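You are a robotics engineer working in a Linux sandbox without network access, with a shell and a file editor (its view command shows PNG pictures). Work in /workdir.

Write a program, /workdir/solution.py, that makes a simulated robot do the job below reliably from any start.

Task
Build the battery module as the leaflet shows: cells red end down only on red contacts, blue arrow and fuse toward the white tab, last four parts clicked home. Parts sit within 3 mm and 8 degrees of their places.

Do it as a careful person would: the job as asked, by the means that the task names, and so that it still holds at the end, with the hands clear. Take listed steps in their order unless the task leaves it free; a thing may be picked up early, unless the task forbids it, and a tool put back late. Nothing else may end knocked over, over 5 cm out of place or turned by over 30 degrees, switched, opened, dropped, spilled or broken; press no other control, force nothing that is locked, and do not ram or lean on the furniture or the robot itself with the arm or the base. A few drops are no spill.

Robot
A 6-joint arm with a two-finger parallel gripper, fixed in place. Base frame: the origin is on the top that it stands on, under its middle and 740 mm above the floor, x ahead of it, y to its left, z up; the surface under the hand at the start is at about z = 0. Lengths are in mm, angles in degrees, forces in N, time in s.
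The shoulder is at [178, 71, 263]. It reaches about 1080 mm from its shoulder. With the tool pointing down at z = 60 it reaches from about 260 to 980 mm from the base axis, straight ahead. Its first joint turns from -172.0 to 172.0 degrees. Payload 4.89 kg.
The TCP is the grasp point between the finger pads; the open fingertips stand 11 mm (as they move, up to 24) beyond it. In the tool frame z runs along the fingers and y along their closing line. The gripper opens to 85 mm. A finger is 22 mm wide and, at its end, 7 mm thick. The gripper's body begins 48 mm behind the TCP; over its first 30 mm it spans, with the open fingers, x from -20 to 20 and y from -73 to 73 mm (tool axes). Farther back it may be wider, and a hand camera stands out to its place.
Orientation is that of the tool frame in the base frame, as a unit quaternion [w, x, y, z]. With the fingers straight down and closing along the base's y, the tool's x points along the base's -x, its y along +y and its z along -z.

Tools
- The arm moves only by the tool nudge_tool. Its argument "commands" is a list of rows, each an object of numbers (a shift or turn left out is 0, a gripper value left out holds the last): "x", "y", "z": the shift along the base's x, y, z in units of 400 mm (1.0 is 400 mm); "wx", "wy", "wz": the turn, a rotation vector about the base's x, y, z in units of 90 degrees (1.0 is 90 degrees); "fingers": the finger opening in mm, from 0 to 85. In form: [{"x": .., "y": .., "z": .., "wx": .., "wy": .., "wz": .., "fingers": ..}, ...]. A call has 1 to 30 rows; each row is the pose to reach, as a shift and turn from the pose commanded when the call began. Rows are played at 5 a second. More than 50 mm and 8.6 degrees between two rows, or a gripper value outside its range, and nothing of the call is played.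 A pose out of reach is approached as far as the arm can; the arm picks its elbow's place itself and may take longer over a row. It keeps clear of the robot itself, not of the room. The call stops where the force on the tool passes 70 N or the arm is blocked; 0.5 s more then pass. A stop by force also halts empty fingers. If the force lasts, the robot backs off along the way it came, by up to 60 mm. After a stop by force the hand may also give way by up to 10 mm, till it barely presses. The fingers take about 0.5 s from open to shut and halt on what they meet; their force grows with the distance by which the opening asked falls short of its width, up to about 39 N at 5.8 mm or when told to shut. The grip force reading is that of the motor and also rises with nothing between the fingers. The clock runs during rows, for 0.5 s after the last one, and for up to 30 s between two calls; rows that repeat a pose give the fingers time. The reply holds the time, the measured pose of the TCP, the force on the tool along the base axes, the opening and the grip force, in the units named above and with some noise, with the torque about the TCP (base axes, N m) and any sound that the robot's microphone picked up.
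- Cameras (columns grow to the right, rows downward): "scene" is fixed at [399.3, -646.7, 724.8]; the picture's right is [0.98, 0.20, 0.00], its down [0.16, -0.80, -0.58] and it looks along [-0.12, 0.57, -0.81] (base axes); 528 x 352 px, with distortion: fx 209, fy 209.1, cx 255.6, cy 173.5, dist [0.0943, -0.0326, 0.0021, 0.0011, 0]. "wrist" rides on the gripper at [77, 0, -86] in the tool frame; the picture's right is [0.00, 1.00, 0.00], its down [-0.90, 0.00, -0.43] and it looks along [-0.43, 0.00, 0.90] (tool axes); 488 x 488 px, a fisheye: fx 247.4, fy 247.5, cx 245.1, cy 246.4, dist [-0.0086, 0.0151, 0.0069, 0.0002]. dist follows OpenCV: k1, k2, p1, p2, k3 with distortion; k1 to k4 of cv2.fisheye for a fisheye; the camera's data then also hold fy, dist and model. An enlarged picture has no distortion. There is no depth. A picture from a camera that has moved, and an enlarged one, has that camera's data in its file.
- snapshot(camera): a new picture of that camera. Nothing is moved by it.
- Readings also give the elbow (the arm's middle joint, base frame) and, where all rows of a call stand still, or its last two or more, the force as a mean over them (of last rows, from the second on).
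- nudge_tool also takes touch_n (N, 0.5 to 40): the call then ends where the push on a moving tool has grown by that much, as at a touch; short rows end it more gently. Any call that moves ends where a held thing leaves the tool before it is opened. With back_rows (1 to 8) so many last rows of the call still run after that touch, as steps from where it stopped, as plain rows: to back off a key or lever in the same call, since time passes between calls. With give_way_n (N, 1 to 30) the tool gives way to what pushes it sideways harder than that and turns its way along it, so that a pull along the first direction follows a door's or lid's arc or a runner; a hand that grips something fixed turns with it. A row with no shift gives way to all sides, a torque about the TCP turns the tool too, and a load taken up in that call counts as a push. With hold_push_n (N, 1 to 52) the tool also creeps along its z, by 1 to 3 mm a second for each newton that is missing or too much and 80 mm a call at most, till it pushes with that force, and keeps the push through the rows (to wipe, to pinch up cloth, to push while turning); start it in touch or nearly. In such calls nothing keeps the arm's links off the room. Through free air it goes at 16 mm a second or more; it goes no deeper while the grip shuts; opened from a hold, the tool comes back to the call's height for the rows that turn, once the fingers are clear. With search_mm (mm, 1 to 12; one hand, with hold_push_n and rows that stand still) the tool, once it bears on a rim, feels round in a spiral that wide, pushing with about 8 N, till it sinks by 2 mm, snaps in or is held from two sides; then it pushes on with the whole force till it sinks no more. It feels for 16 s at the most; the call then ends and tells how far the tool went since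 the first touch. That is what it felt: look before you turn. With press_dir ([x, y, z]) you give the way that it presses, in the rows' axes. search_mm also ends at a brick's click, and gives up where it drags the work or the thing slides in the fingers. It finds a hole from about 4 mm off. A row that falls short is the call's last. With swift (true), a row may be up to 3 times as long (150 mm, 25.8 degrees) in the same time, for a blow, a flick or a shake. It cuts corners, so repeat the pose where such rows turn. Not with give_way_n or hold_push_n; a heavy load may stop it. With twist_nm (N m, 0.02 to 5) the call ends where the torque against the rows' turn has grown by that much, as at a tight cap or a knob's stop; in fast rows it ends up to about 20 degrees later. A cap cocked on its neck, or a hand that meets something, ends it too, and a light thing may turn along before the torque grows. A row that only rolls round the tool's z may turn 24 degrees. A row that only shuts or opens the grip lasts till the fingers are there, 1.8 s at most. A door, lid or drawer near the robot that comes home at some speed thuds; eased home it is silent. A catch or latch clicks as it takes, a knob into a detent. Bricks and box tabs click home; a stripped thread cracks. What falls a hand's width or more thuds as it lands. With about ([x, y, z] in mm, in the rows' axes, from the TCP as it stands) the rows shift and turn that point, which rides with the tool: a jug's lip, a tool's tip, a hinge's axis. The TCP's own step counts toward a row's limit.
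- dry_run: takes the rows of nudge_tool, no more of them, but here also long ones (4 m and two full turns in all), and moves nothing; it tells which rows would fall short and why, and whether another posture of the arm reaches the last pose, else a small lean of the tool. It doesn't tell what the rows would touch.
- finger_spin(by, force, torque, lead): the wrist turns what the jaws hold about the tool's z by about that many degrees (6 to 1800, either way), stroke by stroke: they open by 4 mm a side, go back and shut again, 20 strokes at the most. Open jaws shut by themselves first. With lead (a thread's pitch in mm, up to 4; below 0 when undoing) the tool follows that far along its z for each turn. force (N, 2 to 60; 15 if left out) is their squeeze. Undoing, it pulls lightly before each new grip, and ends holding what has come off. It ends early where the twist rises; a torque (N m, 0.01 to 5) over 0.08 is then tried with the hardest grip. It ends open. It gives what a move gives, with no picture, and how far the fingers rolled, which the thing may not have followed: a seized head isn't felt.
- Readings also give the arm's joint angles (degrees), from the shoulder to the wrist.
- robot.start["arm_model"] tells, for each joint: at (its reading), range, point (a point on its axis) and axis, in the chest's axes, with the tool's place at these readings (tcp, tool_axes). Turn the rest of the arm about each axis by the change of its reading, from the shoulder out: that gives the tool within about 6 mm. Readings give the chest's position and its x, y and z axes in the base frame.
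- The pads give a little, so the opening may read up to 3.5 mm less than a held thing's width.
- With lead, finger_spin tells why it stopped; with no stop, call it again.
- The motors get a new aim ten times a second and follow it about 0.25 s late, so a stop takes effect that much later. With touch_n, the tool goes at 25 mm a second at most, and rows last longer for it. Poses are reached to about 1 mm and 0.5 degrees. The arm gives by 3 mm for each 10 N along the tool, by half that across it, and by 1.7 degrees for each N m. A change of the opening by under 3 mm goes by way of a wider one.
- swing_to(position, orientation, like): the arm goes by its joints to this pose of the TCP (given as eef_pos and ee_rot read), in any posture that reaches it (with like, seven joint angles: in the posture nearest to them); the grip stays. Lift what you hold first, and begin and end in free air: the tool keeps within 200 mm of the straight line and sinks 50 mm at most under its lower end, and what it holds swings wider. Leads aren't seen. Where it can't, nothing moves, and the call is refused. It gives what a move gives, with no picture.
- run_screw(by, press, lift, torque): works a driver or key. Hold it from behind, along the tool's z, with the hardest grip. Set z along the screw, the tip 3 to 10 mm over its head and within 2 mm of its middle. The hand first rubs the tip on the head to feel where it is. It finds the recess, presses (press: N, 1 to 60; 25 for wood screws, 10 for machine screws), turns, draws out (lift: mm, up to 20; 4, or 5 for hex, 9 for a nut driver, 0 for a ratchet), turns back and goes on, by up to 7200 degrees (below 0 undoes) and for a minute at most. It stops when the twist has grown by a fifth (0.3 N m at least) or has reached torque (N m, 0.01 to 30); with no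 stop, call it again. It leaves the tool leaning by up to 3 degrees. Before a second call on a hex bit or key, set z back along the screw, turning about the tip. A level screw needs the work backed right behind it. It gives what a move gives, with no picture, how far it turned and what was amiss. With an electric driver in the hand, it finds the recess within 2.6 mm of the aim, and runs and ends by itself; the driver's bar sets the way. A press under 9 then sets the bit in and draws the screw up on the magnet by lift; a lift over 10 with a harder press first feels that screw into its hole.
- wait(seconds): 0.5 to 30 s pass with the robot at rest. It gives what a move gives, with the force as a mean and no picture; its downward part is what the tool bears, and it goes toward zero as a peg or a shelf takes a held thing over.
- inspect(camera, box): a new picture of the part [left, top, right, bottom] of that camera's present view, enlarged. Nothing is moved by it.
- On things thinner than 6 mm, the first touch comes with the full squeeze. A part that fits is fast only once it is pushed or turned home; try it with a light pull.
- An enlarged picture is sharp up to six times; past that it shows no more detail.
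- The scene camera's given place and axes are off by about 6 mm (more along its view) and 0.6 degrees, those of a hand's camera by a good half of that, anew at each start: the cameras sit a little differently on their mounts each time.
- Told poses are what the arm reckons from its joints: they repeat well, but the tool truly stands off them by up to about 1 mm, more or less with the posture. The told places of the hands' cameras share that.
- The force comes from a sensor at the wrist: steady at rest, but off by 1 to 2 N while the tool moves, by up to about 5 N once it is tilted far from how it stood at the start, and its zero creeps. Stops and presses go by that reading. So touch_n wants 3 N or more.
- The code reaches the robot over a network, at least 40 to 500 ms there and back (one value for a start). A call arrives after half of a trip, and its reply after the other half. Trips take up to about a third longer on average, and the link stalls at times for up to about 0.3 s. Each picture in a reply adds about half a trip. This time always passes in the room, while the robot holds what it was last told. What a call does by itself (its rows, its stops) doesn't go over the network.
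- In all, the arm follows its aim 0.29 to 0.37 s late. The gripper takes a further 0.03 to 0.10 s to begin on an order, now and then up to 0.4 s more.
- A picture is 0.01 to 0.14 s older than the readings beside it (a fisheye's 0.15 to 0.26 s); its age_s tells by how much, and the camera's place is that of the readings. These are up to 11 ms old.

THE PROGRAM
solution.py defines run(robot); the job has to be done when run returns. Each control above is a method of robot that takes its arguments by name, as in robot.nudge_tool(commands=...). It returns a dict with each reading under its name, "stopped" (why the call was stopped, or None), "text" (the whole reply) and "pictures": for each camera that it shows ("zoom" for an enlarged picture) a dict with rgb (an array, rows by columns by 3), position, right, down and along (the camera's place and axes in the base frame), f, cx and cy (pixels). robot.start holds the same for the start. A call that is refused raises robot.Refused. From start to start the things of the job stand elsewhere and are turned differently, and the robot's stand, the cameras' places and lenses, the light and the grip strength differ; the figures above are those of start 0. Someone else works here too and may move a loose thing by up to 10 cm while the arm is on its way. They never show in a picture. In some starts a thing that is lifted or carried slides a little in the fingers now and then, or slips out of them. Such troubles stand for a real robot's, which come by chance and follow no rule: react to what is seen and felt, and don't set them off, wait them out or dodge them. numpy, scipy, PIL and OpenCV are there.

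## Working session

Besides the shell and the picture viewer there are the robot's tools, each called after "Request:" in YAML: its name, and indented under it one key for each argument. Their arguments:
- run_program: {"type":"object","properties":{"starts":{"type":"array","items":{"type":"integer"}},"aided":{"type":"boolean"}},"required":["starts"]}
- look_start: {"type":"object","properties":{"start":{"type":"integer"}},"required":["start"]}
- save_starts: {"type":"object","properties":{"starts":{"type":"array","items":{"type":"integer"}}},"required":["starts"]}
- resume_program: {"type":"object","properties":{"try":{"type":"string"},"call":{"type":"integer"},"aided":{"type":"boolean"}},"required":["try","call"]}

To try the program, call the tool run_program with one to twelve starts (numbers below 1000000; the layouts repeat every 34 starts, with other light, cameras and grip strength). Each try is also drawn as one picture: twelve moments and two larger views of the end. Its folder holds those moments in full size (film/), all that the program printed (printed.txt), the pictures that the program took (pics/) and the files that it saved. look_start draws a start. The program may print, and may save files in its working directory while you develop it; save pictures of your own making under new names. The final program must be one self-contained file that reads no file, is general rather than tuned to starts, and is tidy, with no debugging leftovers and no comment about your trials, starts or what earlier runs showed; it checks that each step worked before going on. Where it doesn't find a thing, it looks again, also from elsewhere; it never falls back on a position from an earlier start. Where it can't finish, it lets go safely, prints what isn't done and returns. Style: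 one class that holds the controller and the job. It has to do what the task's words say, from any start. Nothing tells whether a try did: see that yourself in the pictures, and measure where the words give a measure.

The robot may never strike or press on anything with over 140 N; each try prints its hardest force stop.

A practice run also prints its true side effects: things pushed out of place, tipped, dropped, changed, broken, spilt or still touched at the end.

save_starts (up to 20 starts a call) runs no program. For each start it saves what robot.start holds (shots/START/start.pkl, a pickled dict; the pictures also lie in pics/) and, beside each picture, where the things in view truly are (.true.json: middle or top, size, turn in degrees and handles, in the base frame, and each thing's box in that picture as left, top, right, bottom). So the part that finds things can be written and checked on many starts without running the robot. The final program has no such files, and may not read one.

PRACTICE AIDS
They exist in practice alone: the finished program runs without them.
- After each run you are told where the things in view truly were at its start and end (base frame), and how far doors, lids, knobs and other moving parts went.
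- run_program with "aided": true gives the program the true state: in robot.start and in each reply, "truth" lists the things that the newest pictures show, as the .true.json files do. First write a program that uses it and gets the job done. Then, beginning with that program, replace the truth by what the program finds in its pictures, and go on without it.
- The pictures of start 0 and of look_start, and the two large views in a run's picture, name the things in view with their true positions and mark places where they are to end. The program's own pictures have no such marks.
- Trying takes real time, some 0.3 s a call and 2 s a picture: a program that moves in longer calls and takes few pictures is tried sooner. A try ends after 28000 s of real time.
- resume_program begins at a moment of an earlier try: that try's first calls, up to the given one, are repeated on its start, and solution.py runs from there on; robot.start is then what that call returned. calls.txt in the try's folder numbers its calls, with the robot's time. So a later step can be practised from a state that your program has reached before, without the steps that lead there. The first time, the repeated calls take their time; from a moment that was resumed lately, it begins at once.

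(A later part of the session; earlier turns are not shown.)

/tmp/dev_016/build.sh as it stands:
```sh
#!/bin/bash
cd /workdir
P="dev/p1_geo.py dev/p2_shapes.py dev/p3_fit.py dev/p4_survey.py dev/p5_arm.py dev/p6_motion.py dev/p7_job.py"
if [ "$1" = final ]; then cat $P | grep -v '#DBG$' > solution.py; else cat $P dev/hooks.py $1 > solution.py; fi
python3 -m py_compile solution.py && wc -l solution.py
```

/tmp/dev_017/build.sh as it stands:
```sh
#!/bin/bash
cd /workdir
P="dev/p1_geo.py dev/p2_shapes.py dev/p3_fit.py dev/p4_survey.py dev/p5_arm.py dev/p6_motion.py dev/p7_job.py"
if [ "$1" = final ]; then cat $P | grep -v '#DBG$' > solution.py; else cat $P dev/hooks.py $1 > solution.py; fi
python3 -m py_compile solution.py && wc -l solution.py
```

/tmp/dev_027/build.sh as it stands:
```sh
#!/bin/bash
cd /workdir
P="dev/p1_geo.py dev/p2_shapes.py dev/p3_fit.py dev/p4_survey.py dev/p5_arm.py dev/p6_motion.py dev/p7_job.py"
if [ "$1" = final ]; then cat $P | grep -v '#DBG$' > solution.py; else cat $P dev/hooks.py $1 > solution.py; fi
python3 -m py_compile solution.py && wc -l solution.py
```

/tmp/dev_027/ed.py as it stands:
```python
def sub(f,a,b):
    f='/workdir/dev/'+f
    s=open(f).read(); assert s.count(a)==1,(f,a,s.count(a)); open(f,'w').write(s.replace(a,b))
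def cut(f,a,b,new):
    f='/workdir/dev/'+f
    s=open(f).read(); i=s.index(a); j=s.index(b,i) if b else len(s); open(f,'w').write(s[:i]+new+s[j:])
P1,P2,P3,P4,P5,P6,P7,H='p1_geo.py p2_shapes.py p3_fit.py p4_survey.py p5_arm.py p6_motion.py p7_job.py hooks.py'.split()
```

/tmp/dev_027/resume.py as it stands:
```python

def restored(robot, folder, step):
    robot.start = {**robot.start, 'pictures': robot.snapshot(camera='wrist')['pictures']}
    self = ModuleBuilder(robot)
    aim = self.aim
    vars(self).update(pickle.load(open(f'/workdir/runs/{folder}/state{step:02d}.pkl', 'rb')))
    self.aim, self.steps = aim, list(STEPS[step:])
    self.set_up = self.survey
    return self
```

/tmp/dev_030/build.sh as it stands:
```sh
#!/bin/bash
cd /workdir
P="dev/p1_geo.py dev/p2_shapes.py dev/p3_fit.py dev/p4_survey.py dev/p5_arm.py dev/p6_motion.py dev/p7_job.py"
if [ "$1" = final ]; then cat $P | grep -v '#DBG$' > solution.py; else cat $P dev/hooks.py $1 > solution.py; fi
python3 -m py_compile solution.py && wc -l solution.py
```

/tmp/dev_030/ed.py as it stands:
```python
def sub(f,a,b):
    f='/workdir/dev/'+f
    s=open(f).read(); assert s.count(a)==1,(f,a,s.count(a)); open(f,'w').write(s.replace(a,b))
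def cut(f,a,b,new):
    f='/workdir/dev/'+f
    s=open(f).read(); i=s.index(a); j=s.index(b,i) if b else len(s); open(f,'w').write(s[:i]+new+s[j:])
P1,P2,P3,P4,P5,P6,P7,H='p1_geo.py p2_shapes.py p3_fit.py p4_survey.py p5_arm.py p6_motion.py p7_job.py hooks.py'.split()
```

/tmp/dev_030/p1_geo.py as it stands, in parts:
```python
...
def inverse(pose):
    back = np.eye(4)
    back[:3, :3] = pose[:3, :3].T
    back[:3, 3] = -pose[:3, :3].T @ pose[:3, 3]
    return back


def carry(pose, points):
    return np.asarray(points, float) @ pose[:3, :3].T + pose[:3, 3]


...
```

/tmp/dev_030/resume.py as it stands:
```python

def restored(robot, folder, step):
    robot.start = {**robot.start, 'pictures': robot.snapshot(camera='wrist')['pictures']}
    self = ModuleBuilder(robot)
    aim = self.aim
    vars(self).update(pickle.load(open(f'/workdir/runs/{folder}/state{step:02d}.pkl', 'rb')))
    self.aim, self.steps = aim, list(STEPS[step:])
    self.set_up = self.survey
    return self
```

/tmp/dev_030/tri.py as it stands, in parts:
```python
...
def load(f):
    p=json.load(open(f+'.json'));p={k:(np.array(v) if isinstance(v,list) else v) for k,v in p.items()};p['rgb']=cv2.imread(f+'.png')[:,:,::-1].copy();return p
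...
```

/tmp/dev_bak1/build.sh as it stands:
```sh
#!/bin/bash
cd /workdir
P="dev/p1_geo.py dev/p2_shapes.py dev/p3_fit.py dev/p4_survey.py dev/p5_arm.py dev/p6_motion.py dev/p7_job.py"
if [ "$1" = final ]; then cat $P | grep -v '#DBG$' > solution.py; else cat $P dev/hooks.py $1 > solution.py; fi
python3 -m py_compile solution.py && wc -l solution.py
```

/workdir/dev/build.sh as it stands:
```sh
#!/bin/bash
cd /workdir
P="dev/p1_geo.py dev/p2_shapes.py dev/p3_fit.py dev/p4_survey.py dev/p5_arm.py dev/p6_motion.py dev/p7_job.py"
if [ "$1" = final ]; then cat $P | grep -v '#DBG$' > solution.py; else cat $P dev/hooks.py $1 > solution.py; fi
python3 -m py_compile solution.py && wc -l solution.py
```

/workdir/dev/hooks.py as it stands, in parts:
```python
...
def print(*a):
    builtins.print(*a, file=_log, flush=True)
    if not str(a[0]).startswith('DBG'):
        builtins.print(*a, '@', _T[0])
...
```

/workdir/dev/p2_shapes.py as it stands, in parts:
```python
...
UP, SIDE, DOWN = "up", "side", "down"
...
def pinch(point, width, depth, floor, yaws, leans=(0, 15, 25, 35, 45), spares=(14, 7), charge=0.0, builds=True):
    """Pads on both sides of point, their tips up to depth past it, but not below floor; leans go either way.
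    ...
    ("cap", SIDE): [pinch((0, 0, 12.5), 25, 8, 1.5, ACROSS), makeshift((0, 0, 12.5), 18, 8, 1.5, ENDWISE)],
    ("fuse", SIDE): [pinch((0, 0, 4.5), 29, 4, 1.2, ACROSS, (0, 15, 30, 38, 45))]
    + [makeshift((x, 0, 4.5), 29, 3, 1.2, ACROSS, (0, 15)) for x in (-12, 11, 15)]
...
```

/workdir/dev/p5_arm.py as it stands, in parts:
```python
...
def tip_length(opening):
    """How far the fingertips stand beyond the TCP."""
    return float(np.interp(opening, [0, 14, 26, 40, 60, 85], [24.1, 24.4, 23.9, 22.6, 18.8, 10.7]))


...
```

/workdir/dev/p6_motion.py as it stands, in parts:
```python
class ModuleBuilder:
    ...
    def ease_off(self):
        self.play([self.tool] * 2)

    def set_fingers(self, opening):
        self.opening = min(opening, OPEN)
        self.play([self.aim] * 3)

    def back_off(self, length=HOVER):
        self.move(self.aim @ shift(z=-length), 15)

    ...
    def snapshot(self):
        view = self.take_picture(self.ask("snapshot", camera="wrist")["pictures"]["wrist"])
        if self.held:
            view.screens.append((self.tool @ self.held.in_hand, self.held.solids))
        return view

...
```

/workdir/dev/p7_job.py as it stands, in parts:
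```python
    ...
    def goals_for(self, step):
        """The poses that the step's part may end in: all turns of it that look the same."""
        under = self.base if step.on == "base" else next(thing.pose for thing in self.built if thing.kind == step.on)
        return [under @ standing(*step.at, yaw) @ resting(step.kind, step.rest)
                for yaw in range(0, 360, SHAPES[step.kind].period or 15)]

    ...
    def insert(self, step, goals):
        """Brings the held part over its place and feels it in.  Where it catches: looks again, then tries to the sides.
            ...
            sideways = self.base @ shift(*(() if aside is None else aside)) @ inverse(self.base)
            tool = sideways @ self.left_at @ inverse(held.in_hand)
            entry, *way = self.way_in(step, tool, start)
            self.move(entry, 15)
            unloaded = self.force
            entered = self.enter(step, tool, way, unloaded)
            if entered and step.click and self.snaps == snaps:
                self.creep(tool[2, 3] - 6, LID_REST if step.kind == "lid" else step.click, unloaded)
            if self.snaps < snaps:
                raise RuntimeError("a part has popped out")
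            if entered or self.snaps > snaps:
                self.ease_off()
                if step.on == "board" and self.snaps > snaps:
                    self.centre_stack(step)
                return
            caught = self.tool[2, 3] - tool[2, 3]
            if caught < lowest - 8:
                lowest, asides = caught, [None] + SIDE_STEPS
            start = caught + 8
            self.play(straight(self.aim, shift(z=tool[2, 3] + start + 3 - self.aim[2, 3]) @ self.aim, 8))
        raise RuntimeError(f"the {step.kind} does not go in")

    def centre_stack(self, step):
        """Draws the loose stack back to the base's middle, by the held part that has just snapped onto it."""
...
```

```bash
cd /workdir && cat dev/env.py | head -30; cat > dev/t_corner.py <<'EOF'
import sys,glob,pickle,re,numpy as np,os
sys.path.insert(0,'/workdir/dev')
src=''.join(open(f'/workdir/dev/{p}').read() for p in ('p1_geo.py','p2_shapes.py','p3_fit.py','p4_survey.py','p5_arm.py'))
exec(src)
np.set_printoptions(precision=1,suppress=True,linewidth=200)
for f in sorted(sum((glob.glob(a+'/log.txt') for a in sys.argv[1:]),[])):
    L=open(f).read().split('\n')
    try: i=next(k for k,l in enumerate(L) if l.startswith('DBG STEP 11'))
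    except StopIteration: continue
    j=next((k for k in range(i,len(L)) if 'heard' in L[k] and ('snap' in L[k] or 'pop' in L[k])),None)
    ih=[l for l in L[i:j] if 'in hand fuse' in l][-1]
    d=pickle.load(open(os.path.dirname(f)+f'/d{int(ih.split()[1]):03d}.pkl','rb'))
    h=d['held']; T=inverse(d['pose'])@d['tool']
    tip=tip_length(29)
    c=carry(T,[[11,0,tip],[-11,0,tip]])
    c0=carry(inverse(h.as_taken),[[11,0,tip],[-11,0,tip]])
    print(f[-20:-8],L[j].split()[2],h.grip.lean,'corners',c[np.argsort(c[:,2])][:,[0,2]].ravel(),'as taken',c0[np.argsort(c0[:,2])][:,[0,2]].ravel(), 'y',round(c[0,1],1))
EOF
python3 dev/t_corner.py 'runs/03[3-4]_start*'
```

```text
import json,pickle,glob,sys,time
for _f in ('p1_geo','p2_shapes','p3_fit','p4_survey','p5_arm'): exec(open(f'/workdir/dev/{_f}.py').read())
np.set_printoptions(precision=2,suppress=True,linewidth=160)
def loadpic(f):
    f=f[:-4] if f.endswith('.png') else f
    p=json.load(open(f+'.json'));p['rgb']=cv2.imread(f+'.png')[:,:,::-1].copy();return p
def draw(view,shape,pose,screens=(),img=None,col=(255,255,0)):
    a=view.rgb.copy() if img is None else img
    _,px,_,_=outline(view,shape,pose,[*screens,*view.screens])
    for u in px: cv2.circle(a,(int(round(u[0]*16)),int(round(u[1]*16))),12,col,-1,cv2.LINE_AA,4)
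    return a
def sheet(ims,n,out='/workdir/dev/m.png',scale=1):
    H=max(i.shape[0] for i in ims);W=max(i.shape[1] for i in ims);o=[]
    for i in ims:
        c=np.zeros((H,W,3),np.uint8);c[:i.shape[0],:i.shape[1]]=i;o.append(c)
    while len(o)%n:o.append(o[0]*0)
    a=np.vstack([np.hstack(o[k:k+n]) for k in range(0,len(o),n)])
    if scale!=1:a=cv2.resize(a,None,fx=scale,fy=scale,interpolation=cv2.INTER_AREA)
    cv2.imwrite(out,a[:,:,::-1])
def rectify(view,pose,half,ppm=5):
    t=np.arange(-half*ppm,half*ppm+1)/ppm;X,Y=np.meshgrid(t,-t)
    return sample(view.rgb,project(view,carry(pose,np.dstack([X,Y,0*X]))))
def grid(a,half,ppm,step=10):
    a=a.copy()
    for k in range(-int(half//step)*step,int(half)+1,step):
        q=int(round((k+half)*ppm));a[q,::4]=(255,255,0) if k else (255,0,255);a[::4,q]=(255,255,0) if k else (255,0,255)
    return a
def loadd(f):
    d=pickle.load(open(f,'rb'));d['views']=[Record(**w,slopes={},classes={}) for w in d['views']];return d
def sharp(V,sh,p,screens=()):
033_start224 snap 30 corners [-6.4  9.1  4.6 28.1] as taken [-7.8  8.3  3.2 27.4] y -0.1
033_start225 snap 30 corners [-7.7  8.5  3.4 27.5] as taken [-7.8  8.9  3.2 28. ] y 1.2
033_start226 snap 30 corners [-7.2  8.3  4.2 27.2] as taken [-7.6  9.5  3.4 28.6] y -1.0
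033_start227 pop 45 corners [-16.   10.6   2.   23.2] as taken [-12.2   6.1   3.4  21.7] y 0.0
033_start228 snap -45 corners [-12.8   8.6   3.3  23.5] as taken [-12.2   6.5   3.3  22.1] y -1.4
033_start229 snap -30 corners [-8.2 11.3  2.9 30.3] as taken [-7.6  9.3  3.5 28.3] y -1.0
033_start230 snap 45 corners [-17.    6.7  -0.9  21.6] as taken [-12.4   6.5   3.2  22. ] y 1.0
033_start231 snap 30 corners [-9.3 10.7  1.3 30. ] as taken [-8.   9.2  3.  28.2] y -0.0
033_start232 snap 30 corners [-11.    9.2   1.2  27.5] as taken [-7.6  8.9  3.5 27.9] y -0.6
033_start233 snap -30 corners [-8.2  9.7  3.1 28.6] as taken [-7.9  9.2  3.2 28.2] y 0.9
033_start234 snap 30 corners [-7.5  7.7  4.  26.5] as taken [-8.1  8.9  2.9 27.9] y 1.1
033_start235 snap 30 corners [-8.5 10.9  2.2 30.1] as taken [-7.8  9.9  3.2 28.9] y -0.7
034_start236 snap -30 corners [-8.4 11.1  3.4 29.6] as taken [-7.6  8.6  3.4 27.7] y -1.8
034_start237 snap 30 corners [-8.4  8.9  3.  27.6] as taken [-8.   8.6  3.1 27.7] y -0.3
034_start238 snap 30 corners [-9.3  9.2  1.7 28.3] as taken [-8.5  9.2  2.5 28.3] y -0.4
034_start239 snap -30 corners [-9.1  9.2  1.9 28.2] as taken [-8.2  8.6  2.9 27.6] y -0.2
034_start240 snap 30 corners [-8.6 11.3  2.3 30.4] as taken [-7.5  9.1  3.6 28.1] y -0.1
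034_start241 snap 30 corners [-7.1  9.5  4.3 28.3] as taken [-8.5  9.3  2.5 28.3] y 0.3
034_start242 pop 30 corners [-7.6 10.1  3.3 29.2] as taken [-7.4  9.7  3.6 28.8] y -1.0
034_start243 snap 30 corners [-8.1 12.1  2.8 31.2] as taken [-8.   9.4  3.  28.4] y 0.5
034_start244 snap -30 corners [-8.6  9.3  2.5 28.3] as taken [-9.1  9.4  1.9 28.4] y -0.8
034_start245 snap 30 corners [-8.3  9.7  3.7 28.1] as taken [-7.8  8.9  3.2 27.9] y -1.5
034_start261 snap 30 corners [-7.8 10.3  3.  29.4] as taken [-8.3  9.6  2.7 28.7] y -0.7
034_start267 snap 30 corners [-8.4 11.5  3.2 30.1] as taken [-7.7  8.6  3.3 27.6] y 1.5
```

```bash
cd /workdir && grep -n "nudge\|inspect\|snap" runs/034_start242/calls.txt | awk -F'[ ,:]+' '{print}' | sed -n '/ 68[0-9]\./,/ 72[0-9]\./p' | cut -c1-150 | head -50; ls runs/034_start242 | head -20; ls runs/034_start242/pics | tail -5
```

```text
395:395 683.1 s nudge_tool
396:396 683.4 s inspect
397:397 685.7 s nudge_tool
398:398 686.9 s nudge_tool
399:399 688.0 s nudge_tool
400:400 689.2 s nudge_tool
401:401 690.3 s nudge_tool
402:402 691.5 s nudge_tool
403:403 692.6 s nudge_tool
404:404 693.8 s nudge_tool
405:405 695.0 s nudge_tool
406:406 696.1 s nudge_tool
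407:407 697.2 s nudge_tool
408:408 698.4 s nudge_tool
409:409 699.6 s nudge_tool
410:410 700.7 s nudge_tool
411:411 701.9 s nudge_tool
412:412 703.1 s nudge_tool
413:413 704.2 s nudge_tool
414:414 705.4 s nudge_tool
415:415 706.5 s nudge_tool
416:416 707.7 s nudge_tool
417:417 708.9 s nudge_tool
418:418 710.0 s nudge_tool
419:419 711.1 s nudge_tool
420:420 712.3 s nudge_tool
421:421 714.5 s nudge_tool
423:423 719.4 s nudge_tool
424:424 719.7 s snapshot
425:425 720.1 s inspect
calls.txt
d001.jpg
d002.jpg
d002.pkl
d003.jpg
d003.pkl
d004.jpg
d004.pkl
d005.jpg
d006.jpg
d006.pkl
d007.jpg
d007.pkl
d008.jpg
d008.pkl
d009.jpg
d010.jpg
d010.pkl
d011.jpg
d011.pkl
858_zoom.png
864_wrist.json
864_wrist.png
865_zoom.json
865_zoom.png
```

```bash
cd /workdir && cat > /tmp/x1.py <<'EOF'

def run(robot):
    r = robot.snapshot(camera='wrist')
    print('tool', r['eef_pos'], r['ee_rot'], r['wrist_force'], r['wrist_torque'])
    print([(t['name'], t['centre'], t['yaw'], t['tilt']) for t in r.get('truth', [])])
    r = robot.inspect(camera='wrist', box=[160, 140, 330, 310])
    cv2.imwrite('a.png', r['pictures']['zoom']['rgb'][:, :, ::-1])
    r = robot.inspect(camera='scene', box=[200, 120, 330, 250])
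    cv2.imwrite('b.png', r['pictures']['zoom']['rgb'][:, :, ::-1])
    print([(t['name'], t['centre'], t['yaw'], t['tilt']) for t in r.get('truth', [])])
EOF
dev/build.sh /tmp/x1.py
```

```text
1936 solution.py
```

Request:
resume_program:
  try: "034_start242"
  call: 419
  aided: true

```text
start 242: the program crashed; ended at 712 s after 1 calls; force stops 0; side effects: guard board is still touched; module fuse is still touched; picture: runs/035_start242/film.png
truly, at the start (base frame, mm): green battery cell middle [804.0, -234.0, 39.0], turned 8.0 degrees; green battery cell middle [736.0, -284.0, 39.0], turned 153.0 degrees; green battery cell middle [685.0, -293.0, 39.0], turned 176.0 degrees; green battery cell middle [607.0, -368.0, 33.0], turned 82.0 degrees; green battery cell middle [752.0, -224.0, 39.0], turned -138.0 degrees; green battery cell middle [700.0, -233.0, 39.0], turned -115.0 degrees; green battery cell middle [551.0, -130.0, 33.0], turned -127.0 degrees; bus plate middle [309.0, -182.0, 27.0], turned -49.0 degrees; spacer sleeve middle [465.0, -161.0, 13.0], turned 67.0 degrees; guard board middle [366.0, -399.0, 17.0], turned 97.0 degrees; retainer cap middle [248.0, -409.0, 9.0], turned 128.0 degrees; orange fuse middle [406.0, -208.0, 5.0], turned 97.0 degrees; module case middle [721.0, -436.0, 68.0], turned -13.0 degrees; module lid middle [481.0, -457.0, 7.0], turned 115.0 degrees
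truly, at the end (base frame, mm): green battery cell middle [477.0, -324.0, 48.0], turned 75.0 degrees; green battery cell middle [500.0, -337.0, 48.0], turned 176.0 degrees; green battery cell middle [476.0, -297.0, 48.0], turned 79.0 degrees; bus plate middle [499.0, -311.0, 100.0], turned 180.0 degrees; guard board middle [500.0, -310.0, 121.0], turned 180.0 degrees; retainer cap middle [499.0, -311.0, 123.0], turned -112.0 degrees; orange fuse middle [499.0, -286.0, 133.0], turned 179.0 degrees; module case middle [721.0, -436.0, 68.0], turned -13.0 degrees; module lid middle [481.0, -457.0, 7.0], turned 115.0 degrees; contact base middle [500.0, -307.0, 22.0], turned 180.0 degrees; board rest middle [350.0, -360.0, 5.0], turned 180.0 degrees; cell rack middle [705.0, -261.0, 9.0], turned -170.0 degrees; fuse block middle [245.0, -295.0, 9.0], turned 180.0 degrees; module leaflet middle [488.0, -653.0, 133.0], turned -175.0 degrees
Traceback (most recent call last):
  File "solution.py", line 1930, in run
    print('tool', r['eef_pos'], r['ee_rot'], r['wrist_force'], r['wrist_torque'])
                  ~^^^^^^^^^^^
KeyError: 'eef_pos'
```

```bash
cd /workdir && cat > /tmp/e2.py <<'EOF'
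exec(open('/workdir/dev/ed.py').read())
sub(P2, """("fuse", SIDE): [pinch((0, 0, 4.5), 29, 4, 1.2""", """("fuse", SIDE): [pinch((2.5, 0, 4.5), 29, 4, 1.2""")
sub(P7, """            if self.snaps < snaps:
                raise RuntimeError("a part has popped out")
            if entered or self.snaps > snaps:
                self.ease_off()
                if step.on == "board" and self.snaps > snaps:
                    self.centre_stack(step)
                return
""", """            if entered or self.snaps > snaps:
                self.ease_off()
                if step.on == "board" and self.snaps > snaps:
                    self.centre_stack(step)
                return
            if self.snaps < snaps:
                raise RuntimeError("a part has popped out")
""")
EOF
python3 /tmp/e2.py && cat > /tmp/x1.py <<'EOF'

exec(open('/workdir/dev/resume.py').read())
def run(robot):
    self = restored(robot, '034_start242', 11)
    self.set_up = lambda: None
    self.opening = 0
    self.snaps = 0
    self.left_at = self.goals_for(self.steps[0])[0]
    self.ease_off()
    self.set_fingers(35)
    self.back_off(30)
    self.run()
EOF
dev/build.sh /tmp/x1.py
```

```text
1938 solution.py
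```

Request:
resume_program:
  try: "034_start242"
  call: 420
  aided: true

```text
start 242: the program ran to its end; ended at 863 s after 103 calls; force stops 0; side effects: none; picture: runs/036_start242/film.png
truly, at the start (base frame, mm): green battery cell middle [804.0, -234.0, 39.0], turned 8.0 degrees; green battery cell middle [736.0, -284.0, 39.0], turned 153.0 degrees; green battery cell middle [685.0, -293.0, 39.0], turned 176.0 degrees; green battery cell middle [607.0, -368.0, 33.0], turned 82.0 degrees; green battery cell middle [752.0, -224.0, 39.0], turned -138.0 degrees; green battery cell middle [700.0, -233.0, 39.0], turned -115.0 degrees; green battery cell middle [551.0, -130.0, 33.0], turned -127.0 degrees; bus plate middle [309.0, -182.0, 27.0], turned -49.0 degrees; spacer sleeve middle [465.0, -161.0, 13.0], turned 67.0 degrees; guard board middle [366.0, -399.0, 17.0], turned 97.0 degrees; retainer cap middle [248.0, -409.0, 9.0], turned 128.0 degrees; orange fuse middle [406.0, -208.0, 5.0], turned 97.0 degrees; module case middle [721.0, -436.0, 68.0], turned -13.0 degrees; module lid middle [481.0, -457.0, 7.0], turned 115.0 degrees
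truly, at the end (base frame, mm): module case middle [500.0, -310.0, 92.0], turned -14.0 degrees; module lid middle [500.0, -310.0, 162.0], turned 90.0 degrees; contact base middle [500.0, -307.0, 22.0], turned 180.0 degrees; board rest middle [350.0, -360.0, 5.0], turned 180.0 degrees; cell rack middle [705.0, -261.0, 9.0], turned -170.0 degrees; fuse block middle [245.0, -295.0, 9.0], turned 180.0 degrees; module leaflet middle [488.0, -653.0, 133.0], turned -175.0 degrees
The module is built. @ 858.1
```

```bash
cd /workdir && cut -c1-200 runs/036_start242/log.txt | head -70; dev/build.sh
```

```text
DBG STEP 11 fuse t 718.7
DBG 1 t722 built fuse 0.94 [ 498.  -284.   133.9] tilt 0.7 [-0.5  1.1  2.6] [-0.5 -0.5 -0.5] | true-est [ 1.  -1.  -0.9] tilt 0 yaw 179.0
DBG under board 0.76 [-0.1  0.9  0. ] [ -1.    0.4 110.8] 0.2
DBG TRUTH 12 [('green battery cell', [477.0, -324.0, 48.0], 75.0, 180), ('green battery cell', [500.0, -338.0, 48.0], 176.0, 0), ('green battery cell', [476.0, -297.0, 48.0], 79.0, 0), ('green battery
DBG STEP 12 case t 722.1
DBG creep 11.0 [ 0.3 -0.3 -0.1]
DBG creep 10.2 [ 0.1 -0.4  0. ]
DBG creep 10.2 [ 0.2 -0.2  0. ]
DBG creep 8.9 [ 0.2  0.2 -0.2]
DBG creep 7.8 [-0.1 -0.2 -0.7]
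DBG creep 7.6 [0.1 0.  2. ]
DBG creep 7.5 [-0.1  0.2  2.4]
DBG creep 7.4 [-0.1  0.2  4.4]
DBG creep 7.3 [-0.5  0.4  6.6]
DBG creep 7.3 [-0.6  0.5  6.6]
DBG heard: snap 1 nudge_tool
DBG creep 6.4 [-0.1  0.4  6.6]
DBG creep 11.1 [0.1 0.  0.3]
DBG creep 10.1 [0.9 0.3 0.8]
DBG creep 10.2 [0.7 0.4 0.8]
DBG creep 8.9 [1.2 0.3 1.1]
DBG creep 8.0 [1.  0.3 0.4]
DBG creep 6.7 [ 0.8 -0.3  0.3]
DBG creep 6.3 [0.9 0.1 1.8]
DBG creep 6.2 [0.8 0.7 3.3]
DBG creep 6.2 [0.9 0.6 3.6]
DBG creep 6.0 [0.  0.9 5.5]
DBG heard: snap 2 nudge_tool
DBG creep 5.3 [0.3 1.3 6.4]
DBG 2 t766 locate case 0.50 [ 720.6 -434.8   68. ] tilt 0.0 [0.5] | true-est [ 0.4 -1.2  0. ] tilt 0 yaw -13.0
DBG grip case lean 0 room 3.0 suits True open 17
DBG 3 t769 locate case 0.54 [ 720.6 -434.7   68. ] tilt 0.0 [0.54] | true-est [ 0.4 -1.3  0. ] tilt 0 yaw -13.0
DBG squeeze gap 3.2 F [-0.4 -0.7  0.7] off [ 0.4 -0.2 -0.1]
DBG 4 t783 in hand case 0.57 [ 498.8 -310.2  237.5] tilt 0.4 [-0.7 -0.9 -0.4] [-0.1 -0.3  0. ] | true-est [ 1.2 -0.8 -0.5] tilt 0 yaw -14.0
DBG felt [0.  0.5 4.3] [-0.2 -0.2 -0.3] False
DBG creep 9.0 [ 0.8 -0.4  0.3]
DBG creep 8.9 [ 0.9 -0.4  0.3]
DBG creep 7.7 [ 0.1 -0.5 -0.1]
DBG creep 7.3 [ 0.3 -0.5  2.5]
DBG creep 7.0 [ 0.7 -1.2  3.4]
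DBG heard: snap 3 nudge_tool
DBG creep 6.3 [ 0.7 -0.1  3.6]
DBG 5 t816 built case 0.74 [ 499.1 -309.3   93.1] tilt 0.1 [-0.4  0.4  1.1] [-0.1 -0.   1.5] | true-est [ 0.9 -0.7 -1.1] tilt 0 yaw -14.0
DBG TRUTH 13 [('green battery cell', [477.0, -324.0, 48.0], 75.0, 180), ('green battery cell', [500.0, -336.0, 48.0], 177.0, 0), ('green battery cell', [476.0, -297.0, 48.0], 79.0, 0), ('green battery
DBG STEP 13 lid t 815.8
DBG 6 t820 locate lid 0.79 [ 480.9 -456.4    7. ] tilt 0.0 [0.79] | true-est [ 0.1 -0.6  0. ] tilt 0 yaw 115.0
DBG grip lid lean 0 room 1.93 suits True open 19.6
DBG 7 t824 locate lid 0.79 [ 481.  -456.5    7. ] tilt 0.0 [0.79] | true-est [-0.  -0.5  0. ] tilt 0 yaw 115.0
DBG squeeze gap 6.0 F [ 0.   0.  -0.6] off [ 0.1 -0.3  0.2]
DBG 8 t837 in hand lid 0.86 [ 498.2 -309.3  187.7] tilt 0.2 [ 0.  -0.8 -0. ] [0.1 0.1 0. ] | true-est [ 0.8 -0.7  0.3] tilt 0 yaw 90.0
DBG felt [0.4 0.1 4.5] [-0.5  0.2  0.3] False
DBG creep 9.4 [-0.6  0.4  0.3]
DBG creep 9.4 [-0.7 -0.1  0.4]
DBG creep 8.3 [-0.3 -0.6  0. ]
DBG creep 6.8 [-0.3 -0.5  0. ]
DBG creep 6.9 [-0.3 -0.4 -0.2]
DBG creep 6.5 [-0.1 -0.3  1.1]
DBG creep 6.5 [-0.4 -0.3  2.9]
DBG creep 6.4 [-0.3  0.2  5.5]
DBG heard: snap 4 nudge_tool
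DBG 9 t858 built lid 0.78 [ 498.9 -309.3  162.2] tilt 0.1 [-0.2  0.   0.6] [-0.1 -0.   0.1] | true-est [ 1.1 -0.7 -0.2] tilt 0 yaw 90.0
DBG TRUTH 14 [('green battery cell', [477.0, -324.0, 48.0], 75.0, 180), ('green battery cell', [500.0, -336.0, 48.0], 177.0, 0), ('green battery cell', [476.0, -297.0, 48.0], 79.0, 0), ('bus plate', [
The module is built.
1926 solution.py
```

```bash
cd /workdir && grep -v "creep\|TRUTH" runs/034_start236/log.txt | awk '/DBG STEP 7/{exit} {print}' | cut -c1-215
```

```text
DBG stock [('board', 546, -454, 0.82)] missing {}
DBG cal 0.98 [ 601.7 -260.7    0. ] 89.95261036297063 [ 2.5 -0.9  8.4] [ 0.2  0.1 -0. ]
DBG stock [('board', 550, -453, 0.67)] missing {}
DBG STEP 0 cell t 32.4
DBG 1 t40 locate cell 0.94 [ 504.5 -360.1   32.4] tilt 0.0 [0.94, 0.58] | true-est [-1.5  1.1  0.6] tilt 0 yaw 5.0
DBG grip cell lean 0 room 3.0 suits True open 40
DBG 2 t43 locate cell 0.90 [ 504.4 -360.2   32.4] tilt 0.0 [0.9, 0.56] | true-est [-1.4  1.2  0.6] tilt 0 yaw 5.0
DBG squeeze gap 25.9 F [ 0.1 -0.1  1. ] off [ 0.2 -0.3  0. ]
DBG 3 t54 in hand cell 0.93 [ 579.  -246.9   84.2] tilt 0.4 [-0.5 -0.6  0.4] [ 0.4 -0.2  0. ] | true-est [-1.   0.9  0.8] tilt 0 yaw 5.0
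DBG felt [-0.3 -0.5 -0.3] [-0.2 -0.5  1.3] True
DBG 4 t64 built cell 0.93 [ 578.6 -247.9   48.9] tilt 0.3 [ 0.4 -0.6  0.5] [ 0.1 -0.3 -0.1] | true-est [-1.6  0.9  0.1] tilt 0 yaw 5.0
DBG STEP 1 cell t 64.5
DBG 5 t67 locate cell 0.89 [ 786.  -201.1   38.4] tilt 0.0 [0.61, 0.89] | true-est [-1.   1.1  0.6] tilt 0 yaw -105.0
DBG grip cell lean 0 room 1.89 suits True open 40
DBG 6 t70 locate cell 0.91 [ 785.9 -201.1   38.4] tilt 0.0 [0.57, 0.91] | true-est [-0.9  1.1  0.6] tilt 0 yaw -105.0
DBG squeeze gap 25.9 F [-0.3  0.4  1. ] off [-0.  -0.5 -0.1]
DBG 7 t82 in hand cell 0.91 [ 603.  -287.5   83.6] tilt 0.7 [-0.8 -1.1  0.8] [ 0.5 -0.4  0. ] | true-est [-1.   0.5  1.4] tilt 0 yaw -120.0
DBG felt [ 0.4  0.2 -0.7] [-0.4 -0.1  3.3] False
DBG 8 t92 built cell 0.92 [ 602.8 -288.8   48.8] tilt 0.3 [ 1.4 -1.   0.4] [ 0.  -0.3 -0.1] | true-est [-1.8  1.8  0.2] tilt 0 yaw -119.0
DBG STEP 2 cell t 92.5
DBG 9 t95 locate cell 0.89 [ 809.3 -258.1   38.4] tilt 0.0 [0.73, 0.89] | true-est [-1.3  1.1  0.6] tilt 0 yaw 163.0
DBG grip cell lean 0 room 2.41 suits True open 40
DBG 10 t98 locate cell 0.89 [ 809.2 -258.1   38.4] tilt 0.0 [0.56, 0.89] | true-est [-1.2  1.1  0.6] tilt 0 yaw 163.0
DBG squeeze gap 25.9 F [0.2 0.1 1.5] off [ 0.3 -0.3  0.3]
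DBG reply 108.8 [ 770.5 -257.3  238.4] [-0.4  0.6  0.2] 0.0 ['stopped in row 8: the held thing left the tool; the commanded pose is now the measured one']
Trouble: the cell has left the fingers.
DBG stock [('board', 550, -453, 0.72)] missing {}
DBG STEP 2 cell t 121.7
DBG 11 t129 locate cell 0.94 [901.3 -82.7  32.4] tilt 0.0 [0.94, 0.61] | true-est [-1.3  0.7  0.6] tilt 0 yaw 4.0
DBG grip cell lean 0 room 3.0 suits True open 40
DBG 12 t134 locate cell 0.87 [901.2 -82.6  32.4] tilt 0.0 [0.87, 0.3] | true-est [-1.2  0.6  0.6] tilt 0 yaw 4.0
DBG squeeze gap 25.9 F [ 0.2 -0.2  1.1] off [-0.2 -0.1 -0.3]
DBG 13 t145 in hand cell 0.89 [ 625.6 -247.7   83.3] tilt 0.6 [ 0.  -0.7  0.9] [ 0.3 -0.1  0. ] | true-est [-1.6  0.7  0.7] tilt 0 yaw 19.0
DBG felt [ 0.   0.1 -1. ] [-0.7  0.3  1.4] True
DBG 14 t157 built cell 0.92 [ 624.9 -247.9   48.7] tilt 0.3 [ 0.  -0.7  0.3] [-0.2 -0.2 -0.2] | true-est [-0.9  0.9  0.3] tilt 0 yaw 18.0
DBG STEP 3 cell t 156.8
DBG 15 t160 locate cell 0.31 [ 838.8 -257.3   33.8] tilt 5.1 [0.17, 0.17, 0.19] | true-est [-15.8  -0.7   5.2] tilt 38 yaw 159.0
Trouble: the cell is not where it was seen.
DBG stock [('board', 550, -453, 0.69), ('rack', 833, -231, 0.82)] missing {}
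DBG STEP 3 cell t 172.1
DBG 16 t178 locate cell 0.91 [ 837.6 -202.8   38.4] tilt 0.0 [0.73, 0.91] | true-est [-1.6 -0.2  0.6] tilt 0 yaw -128.0
DBG grip cell lean 0 room 3.0 suits False open 40
DBG 17 t181 locate cell 0.92 [ 837.6 -202.8   38.4] tilt 0.0 [0.63, 0.92] | true-est [-1.6 -0.2  0.6] tilt 0 yaw -128.0
DBG squeeze gap 25.9 F [ 0.3 -0.1  1.1] off [-0.4 -0.4  0.9]
DBG 18 t195 in hand cell 0.90 [512.2 -50.8  77.1] tilt 0.2 [-1.1  0.1  0.9] [ 0.2 -0.3  0. ] | true-est [-2.2  0.8  0.9] tilt 0 yaw -173.0
DBG squeeze gap 25.9 F [-0.5 -1.   0.9] off [0.2 0.3 0.1]
DBG 19 t210 in hand cell 0.95 [512.  -50.8  72.8] tilt 91.0 [ 0.2  0.1 -1.2] [ 0.   1.  -0.1] | true-est [-1.  -0.2  1.2] tilt 90 yaw -135.0
DBG squeeze gap 25.9 F [-0.7 -1.3  1.5] off [-0.5 -0.1  0. ]
DBG 20 t227 in hand cell 0.90 [512.5 -50.3  56. ] tilt 179.8 [-1.3  0.3 -0.1] [-0.  -0.1 -0. ] | true-est [-1.5  0.3  0. ] tilt 180 yaw -85.0
DBG 21 t239 locate cell 0.92 [511.4 -50.7  32.4] tilt 180.0 [0.92, 0.64] 
DBG grip cell lean 0 room 3.0 suits True open 40
DBG 22 t242 locate cell 0.92 [511.5 -50.4  32.4] tilt 180.0 [0.92, 0.67] 
DBG squeeze gap 25.9 F [-0.5 -0.3  1.1] off [-0.1  0.2  0.9]
DBG 23 t253 in hand cell 0.94 [ 601.9 -233.5  131. ] tilt 179.5 [-0.1  0.4 -0.6] [-0.1  0.1 -0.1] | true-est [-1.9  0.5  0. ] tilt 180 yaw -91.0
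DBG felt [ 0.2 -0.1 13.3] [0.  0.3 0.2] False
DBG 24 t265 built cell 0.90 [ 601.7 -233.3   49.7] tilt 179.8 [0.  0.5 1.3] [-0.2 -0.   1. ] | true-est [-1.7  0.3 -1.7] tilt 180 yaw -86.0
DBG STEP 4 cell t 265.1
DBG 25 t268 locate cell 0.32 [ 838.5 -260.5   35.4] tilt 4.2 [0.16, 0.24, 0.19] | true-est [-15.5   2.5   3.6] tilt 38 yaw 159.0
Trouble: the cell is not where it was seen.
DBG stock [('board', 550, -453, 0.72)] missing {}
DBG STEP 4 cell t 279.1
DBG 26 t286 locate cell 0.32 [ 838.2 -261.    35.3] tilt 4.9 [0.17, 0.24, 0.18] | true-est [-15.2   3.    3.7] tilt 38 yaw 159.0
DBG 27 t292 locate cell 0.23 [ 839.  -261.3   33.2] tilt 5.2 [0.17, 0.16, 0.19] | true-est [-16.    3.3   5.8] tilt 38 yaw 159.0
DBG 28 t292 free cell 0.94 [ 823.7 -258.5   38.3] tilt 37.5 | true-est [-0.7  0.5  0.7] tilt 38 yaw 159.0
DBG grip cell lean 25 room 3.0 suits False open 40
DBG 29 t306 locate cell 0.88 [ 823.7 -258.4   38.4] tilt 37.4 [0.11, 0.11] | true-est [-0.7  0.4  0.6] tilt 38 yaw 159.0
DBG squeeze gap 25.9 F [0.2 0.5 1. ] off [-0.1 -0.5  0.8]
DBG 30 t321 in hand cell 0.90 [782.8 -51.5  76. ] tilt 1.2 [ 0.2 -0.3  1.9] [-0.2 -1.1  0.1] | true-est [-0.8  0.5  1. ] tilt 1 yaw -125.0
DBG squeeze gap 25.6 F [0.5 1.9 0.9] off [0.1 0.4 0.8]
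DBG 31 t336 in hand cell 0.97 [782.7 -52.5  70.5] tilt 90.1 [-0.  -0.6  1.5] [-0.   0.2  0. ] | true-est [-0.7  1.5  0.5] tilt 90 yaw 180.0
DBG squeeze gap 25.9 F [0.5 1.5 0.5] off [-0.4  0.4  0.5]
DBG 32 t353 in hand cell 0.91 [782.4 -51.9  55.1] tilt 179.5 [-1.2 -0.4  1.7] [ 0.4 -0.1  0.6] | true-est [-1.4  0.9 -0.1] tilt 180 yaw 121.0
DBG 33 t365 locate cell 0.94 [783.4 -50.7  32.4] tilt 180.0 [0.94, 0.64] | true-est [-1.4  0.7  0.6] tilt 180 yaw 121.0
DBG grip cell lean 0 room 3.0 suits True open 40
DBG 34 t368 locate cell 0.94 [783.4 -50.6  32.4] tilt 180.0 [0.94, 0.59] | true-est [-1.4  0.6  0.6] tilt 180 yaw 121.0
DBG squeeze gap 25.9 F [-0.1 -0.5  1.2] off [-0.1  0.   0.5]
DBG heard: thud 0 nudge_tool
DBG reply 378.8 [ 629.3 -237.3  174.1] [-0.3 -0.5  0.5] 0.0 ['heard: thud', 'stopped in row 10: the held thing left the tool; the commanded pose is now the measured one']
Trouble: the cell has left the fingers.
DBG stock [('board', 550, -453, 0.67), ('cell', 845, -264, 0.71), ('rack', 836, -231, 0.84)] missing {}
DBG STEP 4 cell t 392.2
DBG 35 t399 built cell 0.29 [ 576.  -278.2   48.6] tilt 179.6 [-2.3 -3.8  0.2] [-0.4 -0.1  0.4] | true-est [25.  -8.8  0.4] tilt 0 yaw -119.0
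DBG 36 t404 built cell 0.31 [ 577.6 -275.1   48.9] tilt 178.7 [-0.7 -0.1  0.5] [-1.3 -0.1  0.1] | true-est [ 23.4 -11.9   0.1] tilt 0 yaw -119.0
Trouble: the cell does not sit in its place.
DBG stock [('board', 553, -453, 0.82), ('cell', 845, -261, 0.74)] missing {}
DBG stock [('board', 550, -450, 0.76), ('rack', 836, -231, 0.83)] missing {}
DBG STEP 4 cell t 426.5
DBG 37 t437 locate cell 0.97 [829.2  85.7  13. ] tilt 90.0 [0.97] | true-est [-2.2  0.3  0. ] tilt 90 yaw 85.0
DBG grip cell lean 0 room 3.0 suits False open 40
DBG 38 t441 locate cell 0.95 [829.3  85.9  13. ] tilt 90.0 [0.95] | true-est [-2.3  0.1  0. ] tilt 90 yaw 85.0
DBG squeeze gap 25.9 F [-0.7 -0.3  1.2] off [-0.1 -0.9 -0. ]
DBG 39 t453 in hand cell 0.93 [722.5   8.1  57. ] tilt 90.0 [ 0.1 -0.6  0.6] [-0.   0.3 -0. ] | true-est [-2.5 -0.1  0. ] tilt 90 yaw 90.0
DBG squeeze gap 26.5 F [-0.8 -0.6 -0.2] off [-0.2 -0.3 -0.5]
DBG 40 t469 in hand cell 0.93 [722.3   9.3  56.3] tilt 178.8 [0.9 0.2 1.1] [-0.1 -1.4  0.1] | true-est [-1.3 -0.3 -0.3] tilt 180 yaw 159.0
DBG 41 t482 locate cell 0.93 [721.2   9.2  32.4] tilt 180.0 [0.93, 0.68] | true-est [-1.2 -0.2  0.6] tilt 180 yaw 159.0
DBG grip cell lean 0 room 3.0 suits True open 40
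DBG 42 t484 locate cell 0.93 [721.2   9.1  32.4] tilt 180.0 [0.93, 0.68] | true-est [-1.2 -0.1  0.6] tilt 180 yaw 159.0
DBG squeeze gap 25.9 F [-0.3 -0.3  1. ] off [ 0.4 -0.3  0.2]
DBG reply 494.6 [ 680.1 -119.3  172.9] [0.  0.  0.5] 0.0 ['stopped in row 7: the held thing left the tool; the commanded pose is now the measured one']
Trouble: the cell has left the fingers.
DBG stock [('cell', 854, -132, 0.47), ('board', 550, -453, 0.77)] missing {}
DBG stock [('board', 550, -450, 0.84), ('rack', 833, -231, 0.81)] missing {}
DBG STEP 4 cell t 511.4
DBG 43 t518 locate cell 0.85 [ 851.7 -144.3   13. ] tilt 90.0 [0.85] | true-est [-1.7  1.3  0. ] tilt 90 yaw -29.0
DBG grip cell lean 0 room 3.0 suits False open 33
DBG 44 t522 locate cell 0.90 [ 851.7 -144.5   13. ] tilt 90.0 [0.9] | true-est [-1.7  1.5  0. ] tilt 90 yaw -29.0
DBG squeeze gap 25.9 F [0.1 0.7 1.2] off [-0.5  0.3  0.1]
DBG 45 t535 in hand cell 0.92 [783.4 -51.2  58.1] tilt 89.8 [-0.4  1.   0.4] [-0.   0.5  0.1] | true-est [-2.4  1.2 -0.1] tilt 90 yaw 1.0
DBG squeeze gap 25.9 F [0.  1.4 0.6] off [-0.2 -0.3  0.4]
DBG 46 t550 in hand cell 0.89 [784.2 -51.8  55.5] tilt 178.8 [1.6 1.8 1.4] [-0.4 -1.4  0.5] | true-est [-2.2  0.8  0.5] tilt 179 yaw 56.0
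DBG 47 t562 locate cell 0.93 [783.5 -49.   32.4] tilt 180.0 [0.93, 0.69] | true-est [-1.5 -0.   0.6] tilt 180 yaw 57.0
DBG grip cell lean 0 room 3.0 suits True open 40
DBG 48 t565 locate cell 0.90 [783.5 -49.2  32.4] tilt 180.0 [0.9, 0.66] | true-est [-1.5  0.2  0.6] tilt 180 yaw 57.0
DBG squeeze gap 25.9 F [-0.2 -0.5  1.3] off [-0.2 -0.   0. ]
DBG 49 t577 in hand cell 0.89 [ 579.5 -274.5  131.2] tilt 179.1 [ 0.2  1.1 -0.6] [-0.4  0.1 -0. ] | true-est [-1.5  0.5 -0.2] tilt 179 yaw 27.0
DBG felt [-0.2 -0.1 14. ] [-0.4 -0.6  0.5] False
DBG 50 t589 built cell 0.96 [ 578.3 -275.1   49. ] tilt 179.9 [ 0.  -0.8  0.6] [-0.1 -0.   0.1] | true-est [-1.3  1.1 -1. ] tilt 180 yaw 26.0
DBG STEP 5 cell t 588.7
DBG 51 t592 locate cell 0.32 [ 885.1 -262.6   38.4] tilt 0.0 [0.27, 0.32, 0.26] | true-est [-14.1   1.6   1.6] tilt 26 yaw 138.0
Trouble: the cell is not where it was seen.
DBG stock [('board', 550, -453, 0.72)] missing {}
DBG STEP 5 cell t 602.1
DBG 52 t610 locate cell 0.43 [ 882.  -265.8   41.1] tilt 9.1 [0.25, 0.28, 0.23] | true-est [-11.    4.8  -1.1] tilt 26 yaw 138.0
DBG 53 t616 locate cell 0.22 [ 882.3 -264.4   37. ] tilt 3.2 [0.17, 0.16, 0.17] | true-est [-11.3   3.4   3. ] tilt 26 yaw 138.0
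DBG 54 t616 free cell 0.87 [ 872.2 -262.1   39.4] tilt 26.0 | true-est [-1.2  1.1  0.6] tilt 26 yaw 138.0
DBG grip cell lean 25 room 3.0 suits False open 40
DBG 55 t629 locate cell 0.82 [ 872.2 -262.    39.6] tilt 26.0 [0.15, 0.13] | true-est [-1.2  1.   0.4] tilt 26 yaw 138.0
DBG squeeze gap 25.9 F [0.  0.5 1.7] off [ 0.1  0.2 -0.1]
DBG 56 t644 in hand cell 0.92 [781.5 -52.2  77. ] tilt 0.9 [ 1.6  0.  -0.7] [-0.7  0.3  0.3] | true-est [-1.5  0.2 -0. ] tilt 1 yaw -143.0
DBG squeeze gap 25.9 F [0.4 1.9 0.4] off [ 1.1 -0.7 -0.5]
DBG 57 t659 in hand cell 0.96 [781.8 -51.1  72.4] tilt 90.3 [ 0.2 -0.4  1.2] [-0.   0.3  0. ] | true-est [-0.8  1.1  0.6] tilt 90 yaw -180.0
DBG squeeze gap 25.9 F [-0.1  1.   1.1] off [-0.1  0.2  0.1]
DBG 58 t676 in hand cell 0.92 [782.3 -51.9  56.2] tilt 178.4 [-0.7 -0.4  1. ] [0.4 1.9 0.5] | true-est [-1.3  0.9 -0.2] tilt 178 yaw 124.0
DBG 59 t690 locate cell 0.95 [783.5 -51.   32.4] tilt 180.0 [0.95, 0.66] 
DBG grip cell lean 0 room 3.0 suits True open 40
DBG 60 t692 locate cell 0.93 [783.5 -50.8  32.4] tilt 180.0 [0.93, 0.66] 
DBG squeeze gap 25.9 F [-0.6  0.   1.8] off [0.3 0.3 0.6]
DBG 61 t704 in hand cell 0.89 [ 624.5 -274.8  131.3] tilt 179.3 [-0.1 -0.7 -0.5] [-0.6  0.2  0. ] | true-est [-1.5  0.8 -0.3] tilt 179 yaw 94.0
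DBG felt [ 0.3 -0.4 13. ] [-0.4 -0.2  0.5] False
DBG 62 t716 built cell 0.88 [ 625.7 -274.5   49.1] tilt 179.8 [ 0.5 -0.3  0.7] [ 0.  -0.2 -0.2] | true-est [-1.7  0.5 -1.1] tilt 180 yaw 96.0
DBG STEP 6 cell t 716.4
DBG 63 t720 locate cell 0.97 [1007.  -257.6   32.4] tilt 0.0 [0.97, 0.5] | true-est [-1.   0.6  0.6] tilt 0 yaw -38.0
DBG grip cell lean 25 room 3.0 suits False open 40
DBG 64 t722 locate cell 0.97 [1007.  -257.5   32.4] tilt 0.0 [0.97, 0.34] | true-est [-1.   0.5  0.6] tilt 0 yaw -38.0
DBG squeeze gap 25.6 F [-0.5  0.1  1.7] off [ 0.5  0.6 -0.9]
DBG 65 t735 in hand cell 0.90 [782.8 -50.7  77.5] tilt 0.5 [-0.9 -0.6  0.6] [ 0.1 -0.3 -0.1] | true-est [-1.8 -0.3  0.5] tilt 0 yaw -34.0
DBG 66 t748 locate cell 0.93 [780.9 -51.4  32.4] tilt 0.0 [0.93, 0.56] | true-est [-0.9  0.4  0.6] tilt 0 yaw -34.0
DBG grip cell lean 0 room 3.0 suits True open 40
DBG 67 t751 locate cell 0.93 [780.9 -51.3  32.4] tilt 0.0 [0.93, 0.48] | true-est [-0.9  0.3  0.6] tilt 0 yaw -34.0
DBG squeeze gap 25.9 F [-0.9  0.   1.9] off [-0.4 -0.2  0.2]
DBG 68 t762 in hand cell 0.90 [ 602.2 -261.1  129.9] tilt 0.4 [-0.1 -0.   0.5] [-0.4 -0.1  0.1] | true-est [-1.2  0.1  1.1] tilt 1 yaw -53.0
DBG felt [ 0.2 -0.2 12. ] [-0.8  0.1  0.2] False
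DBG 69 t774 built cell 0.92 [ 601.5 -260.4   48.8] tilt 0.2 [-0.   0.3  0.4] [-0.1 -0.2 -0. ] | true-est [-1.5  0.4 -0.8] tilt 0 yaw -47.0
```

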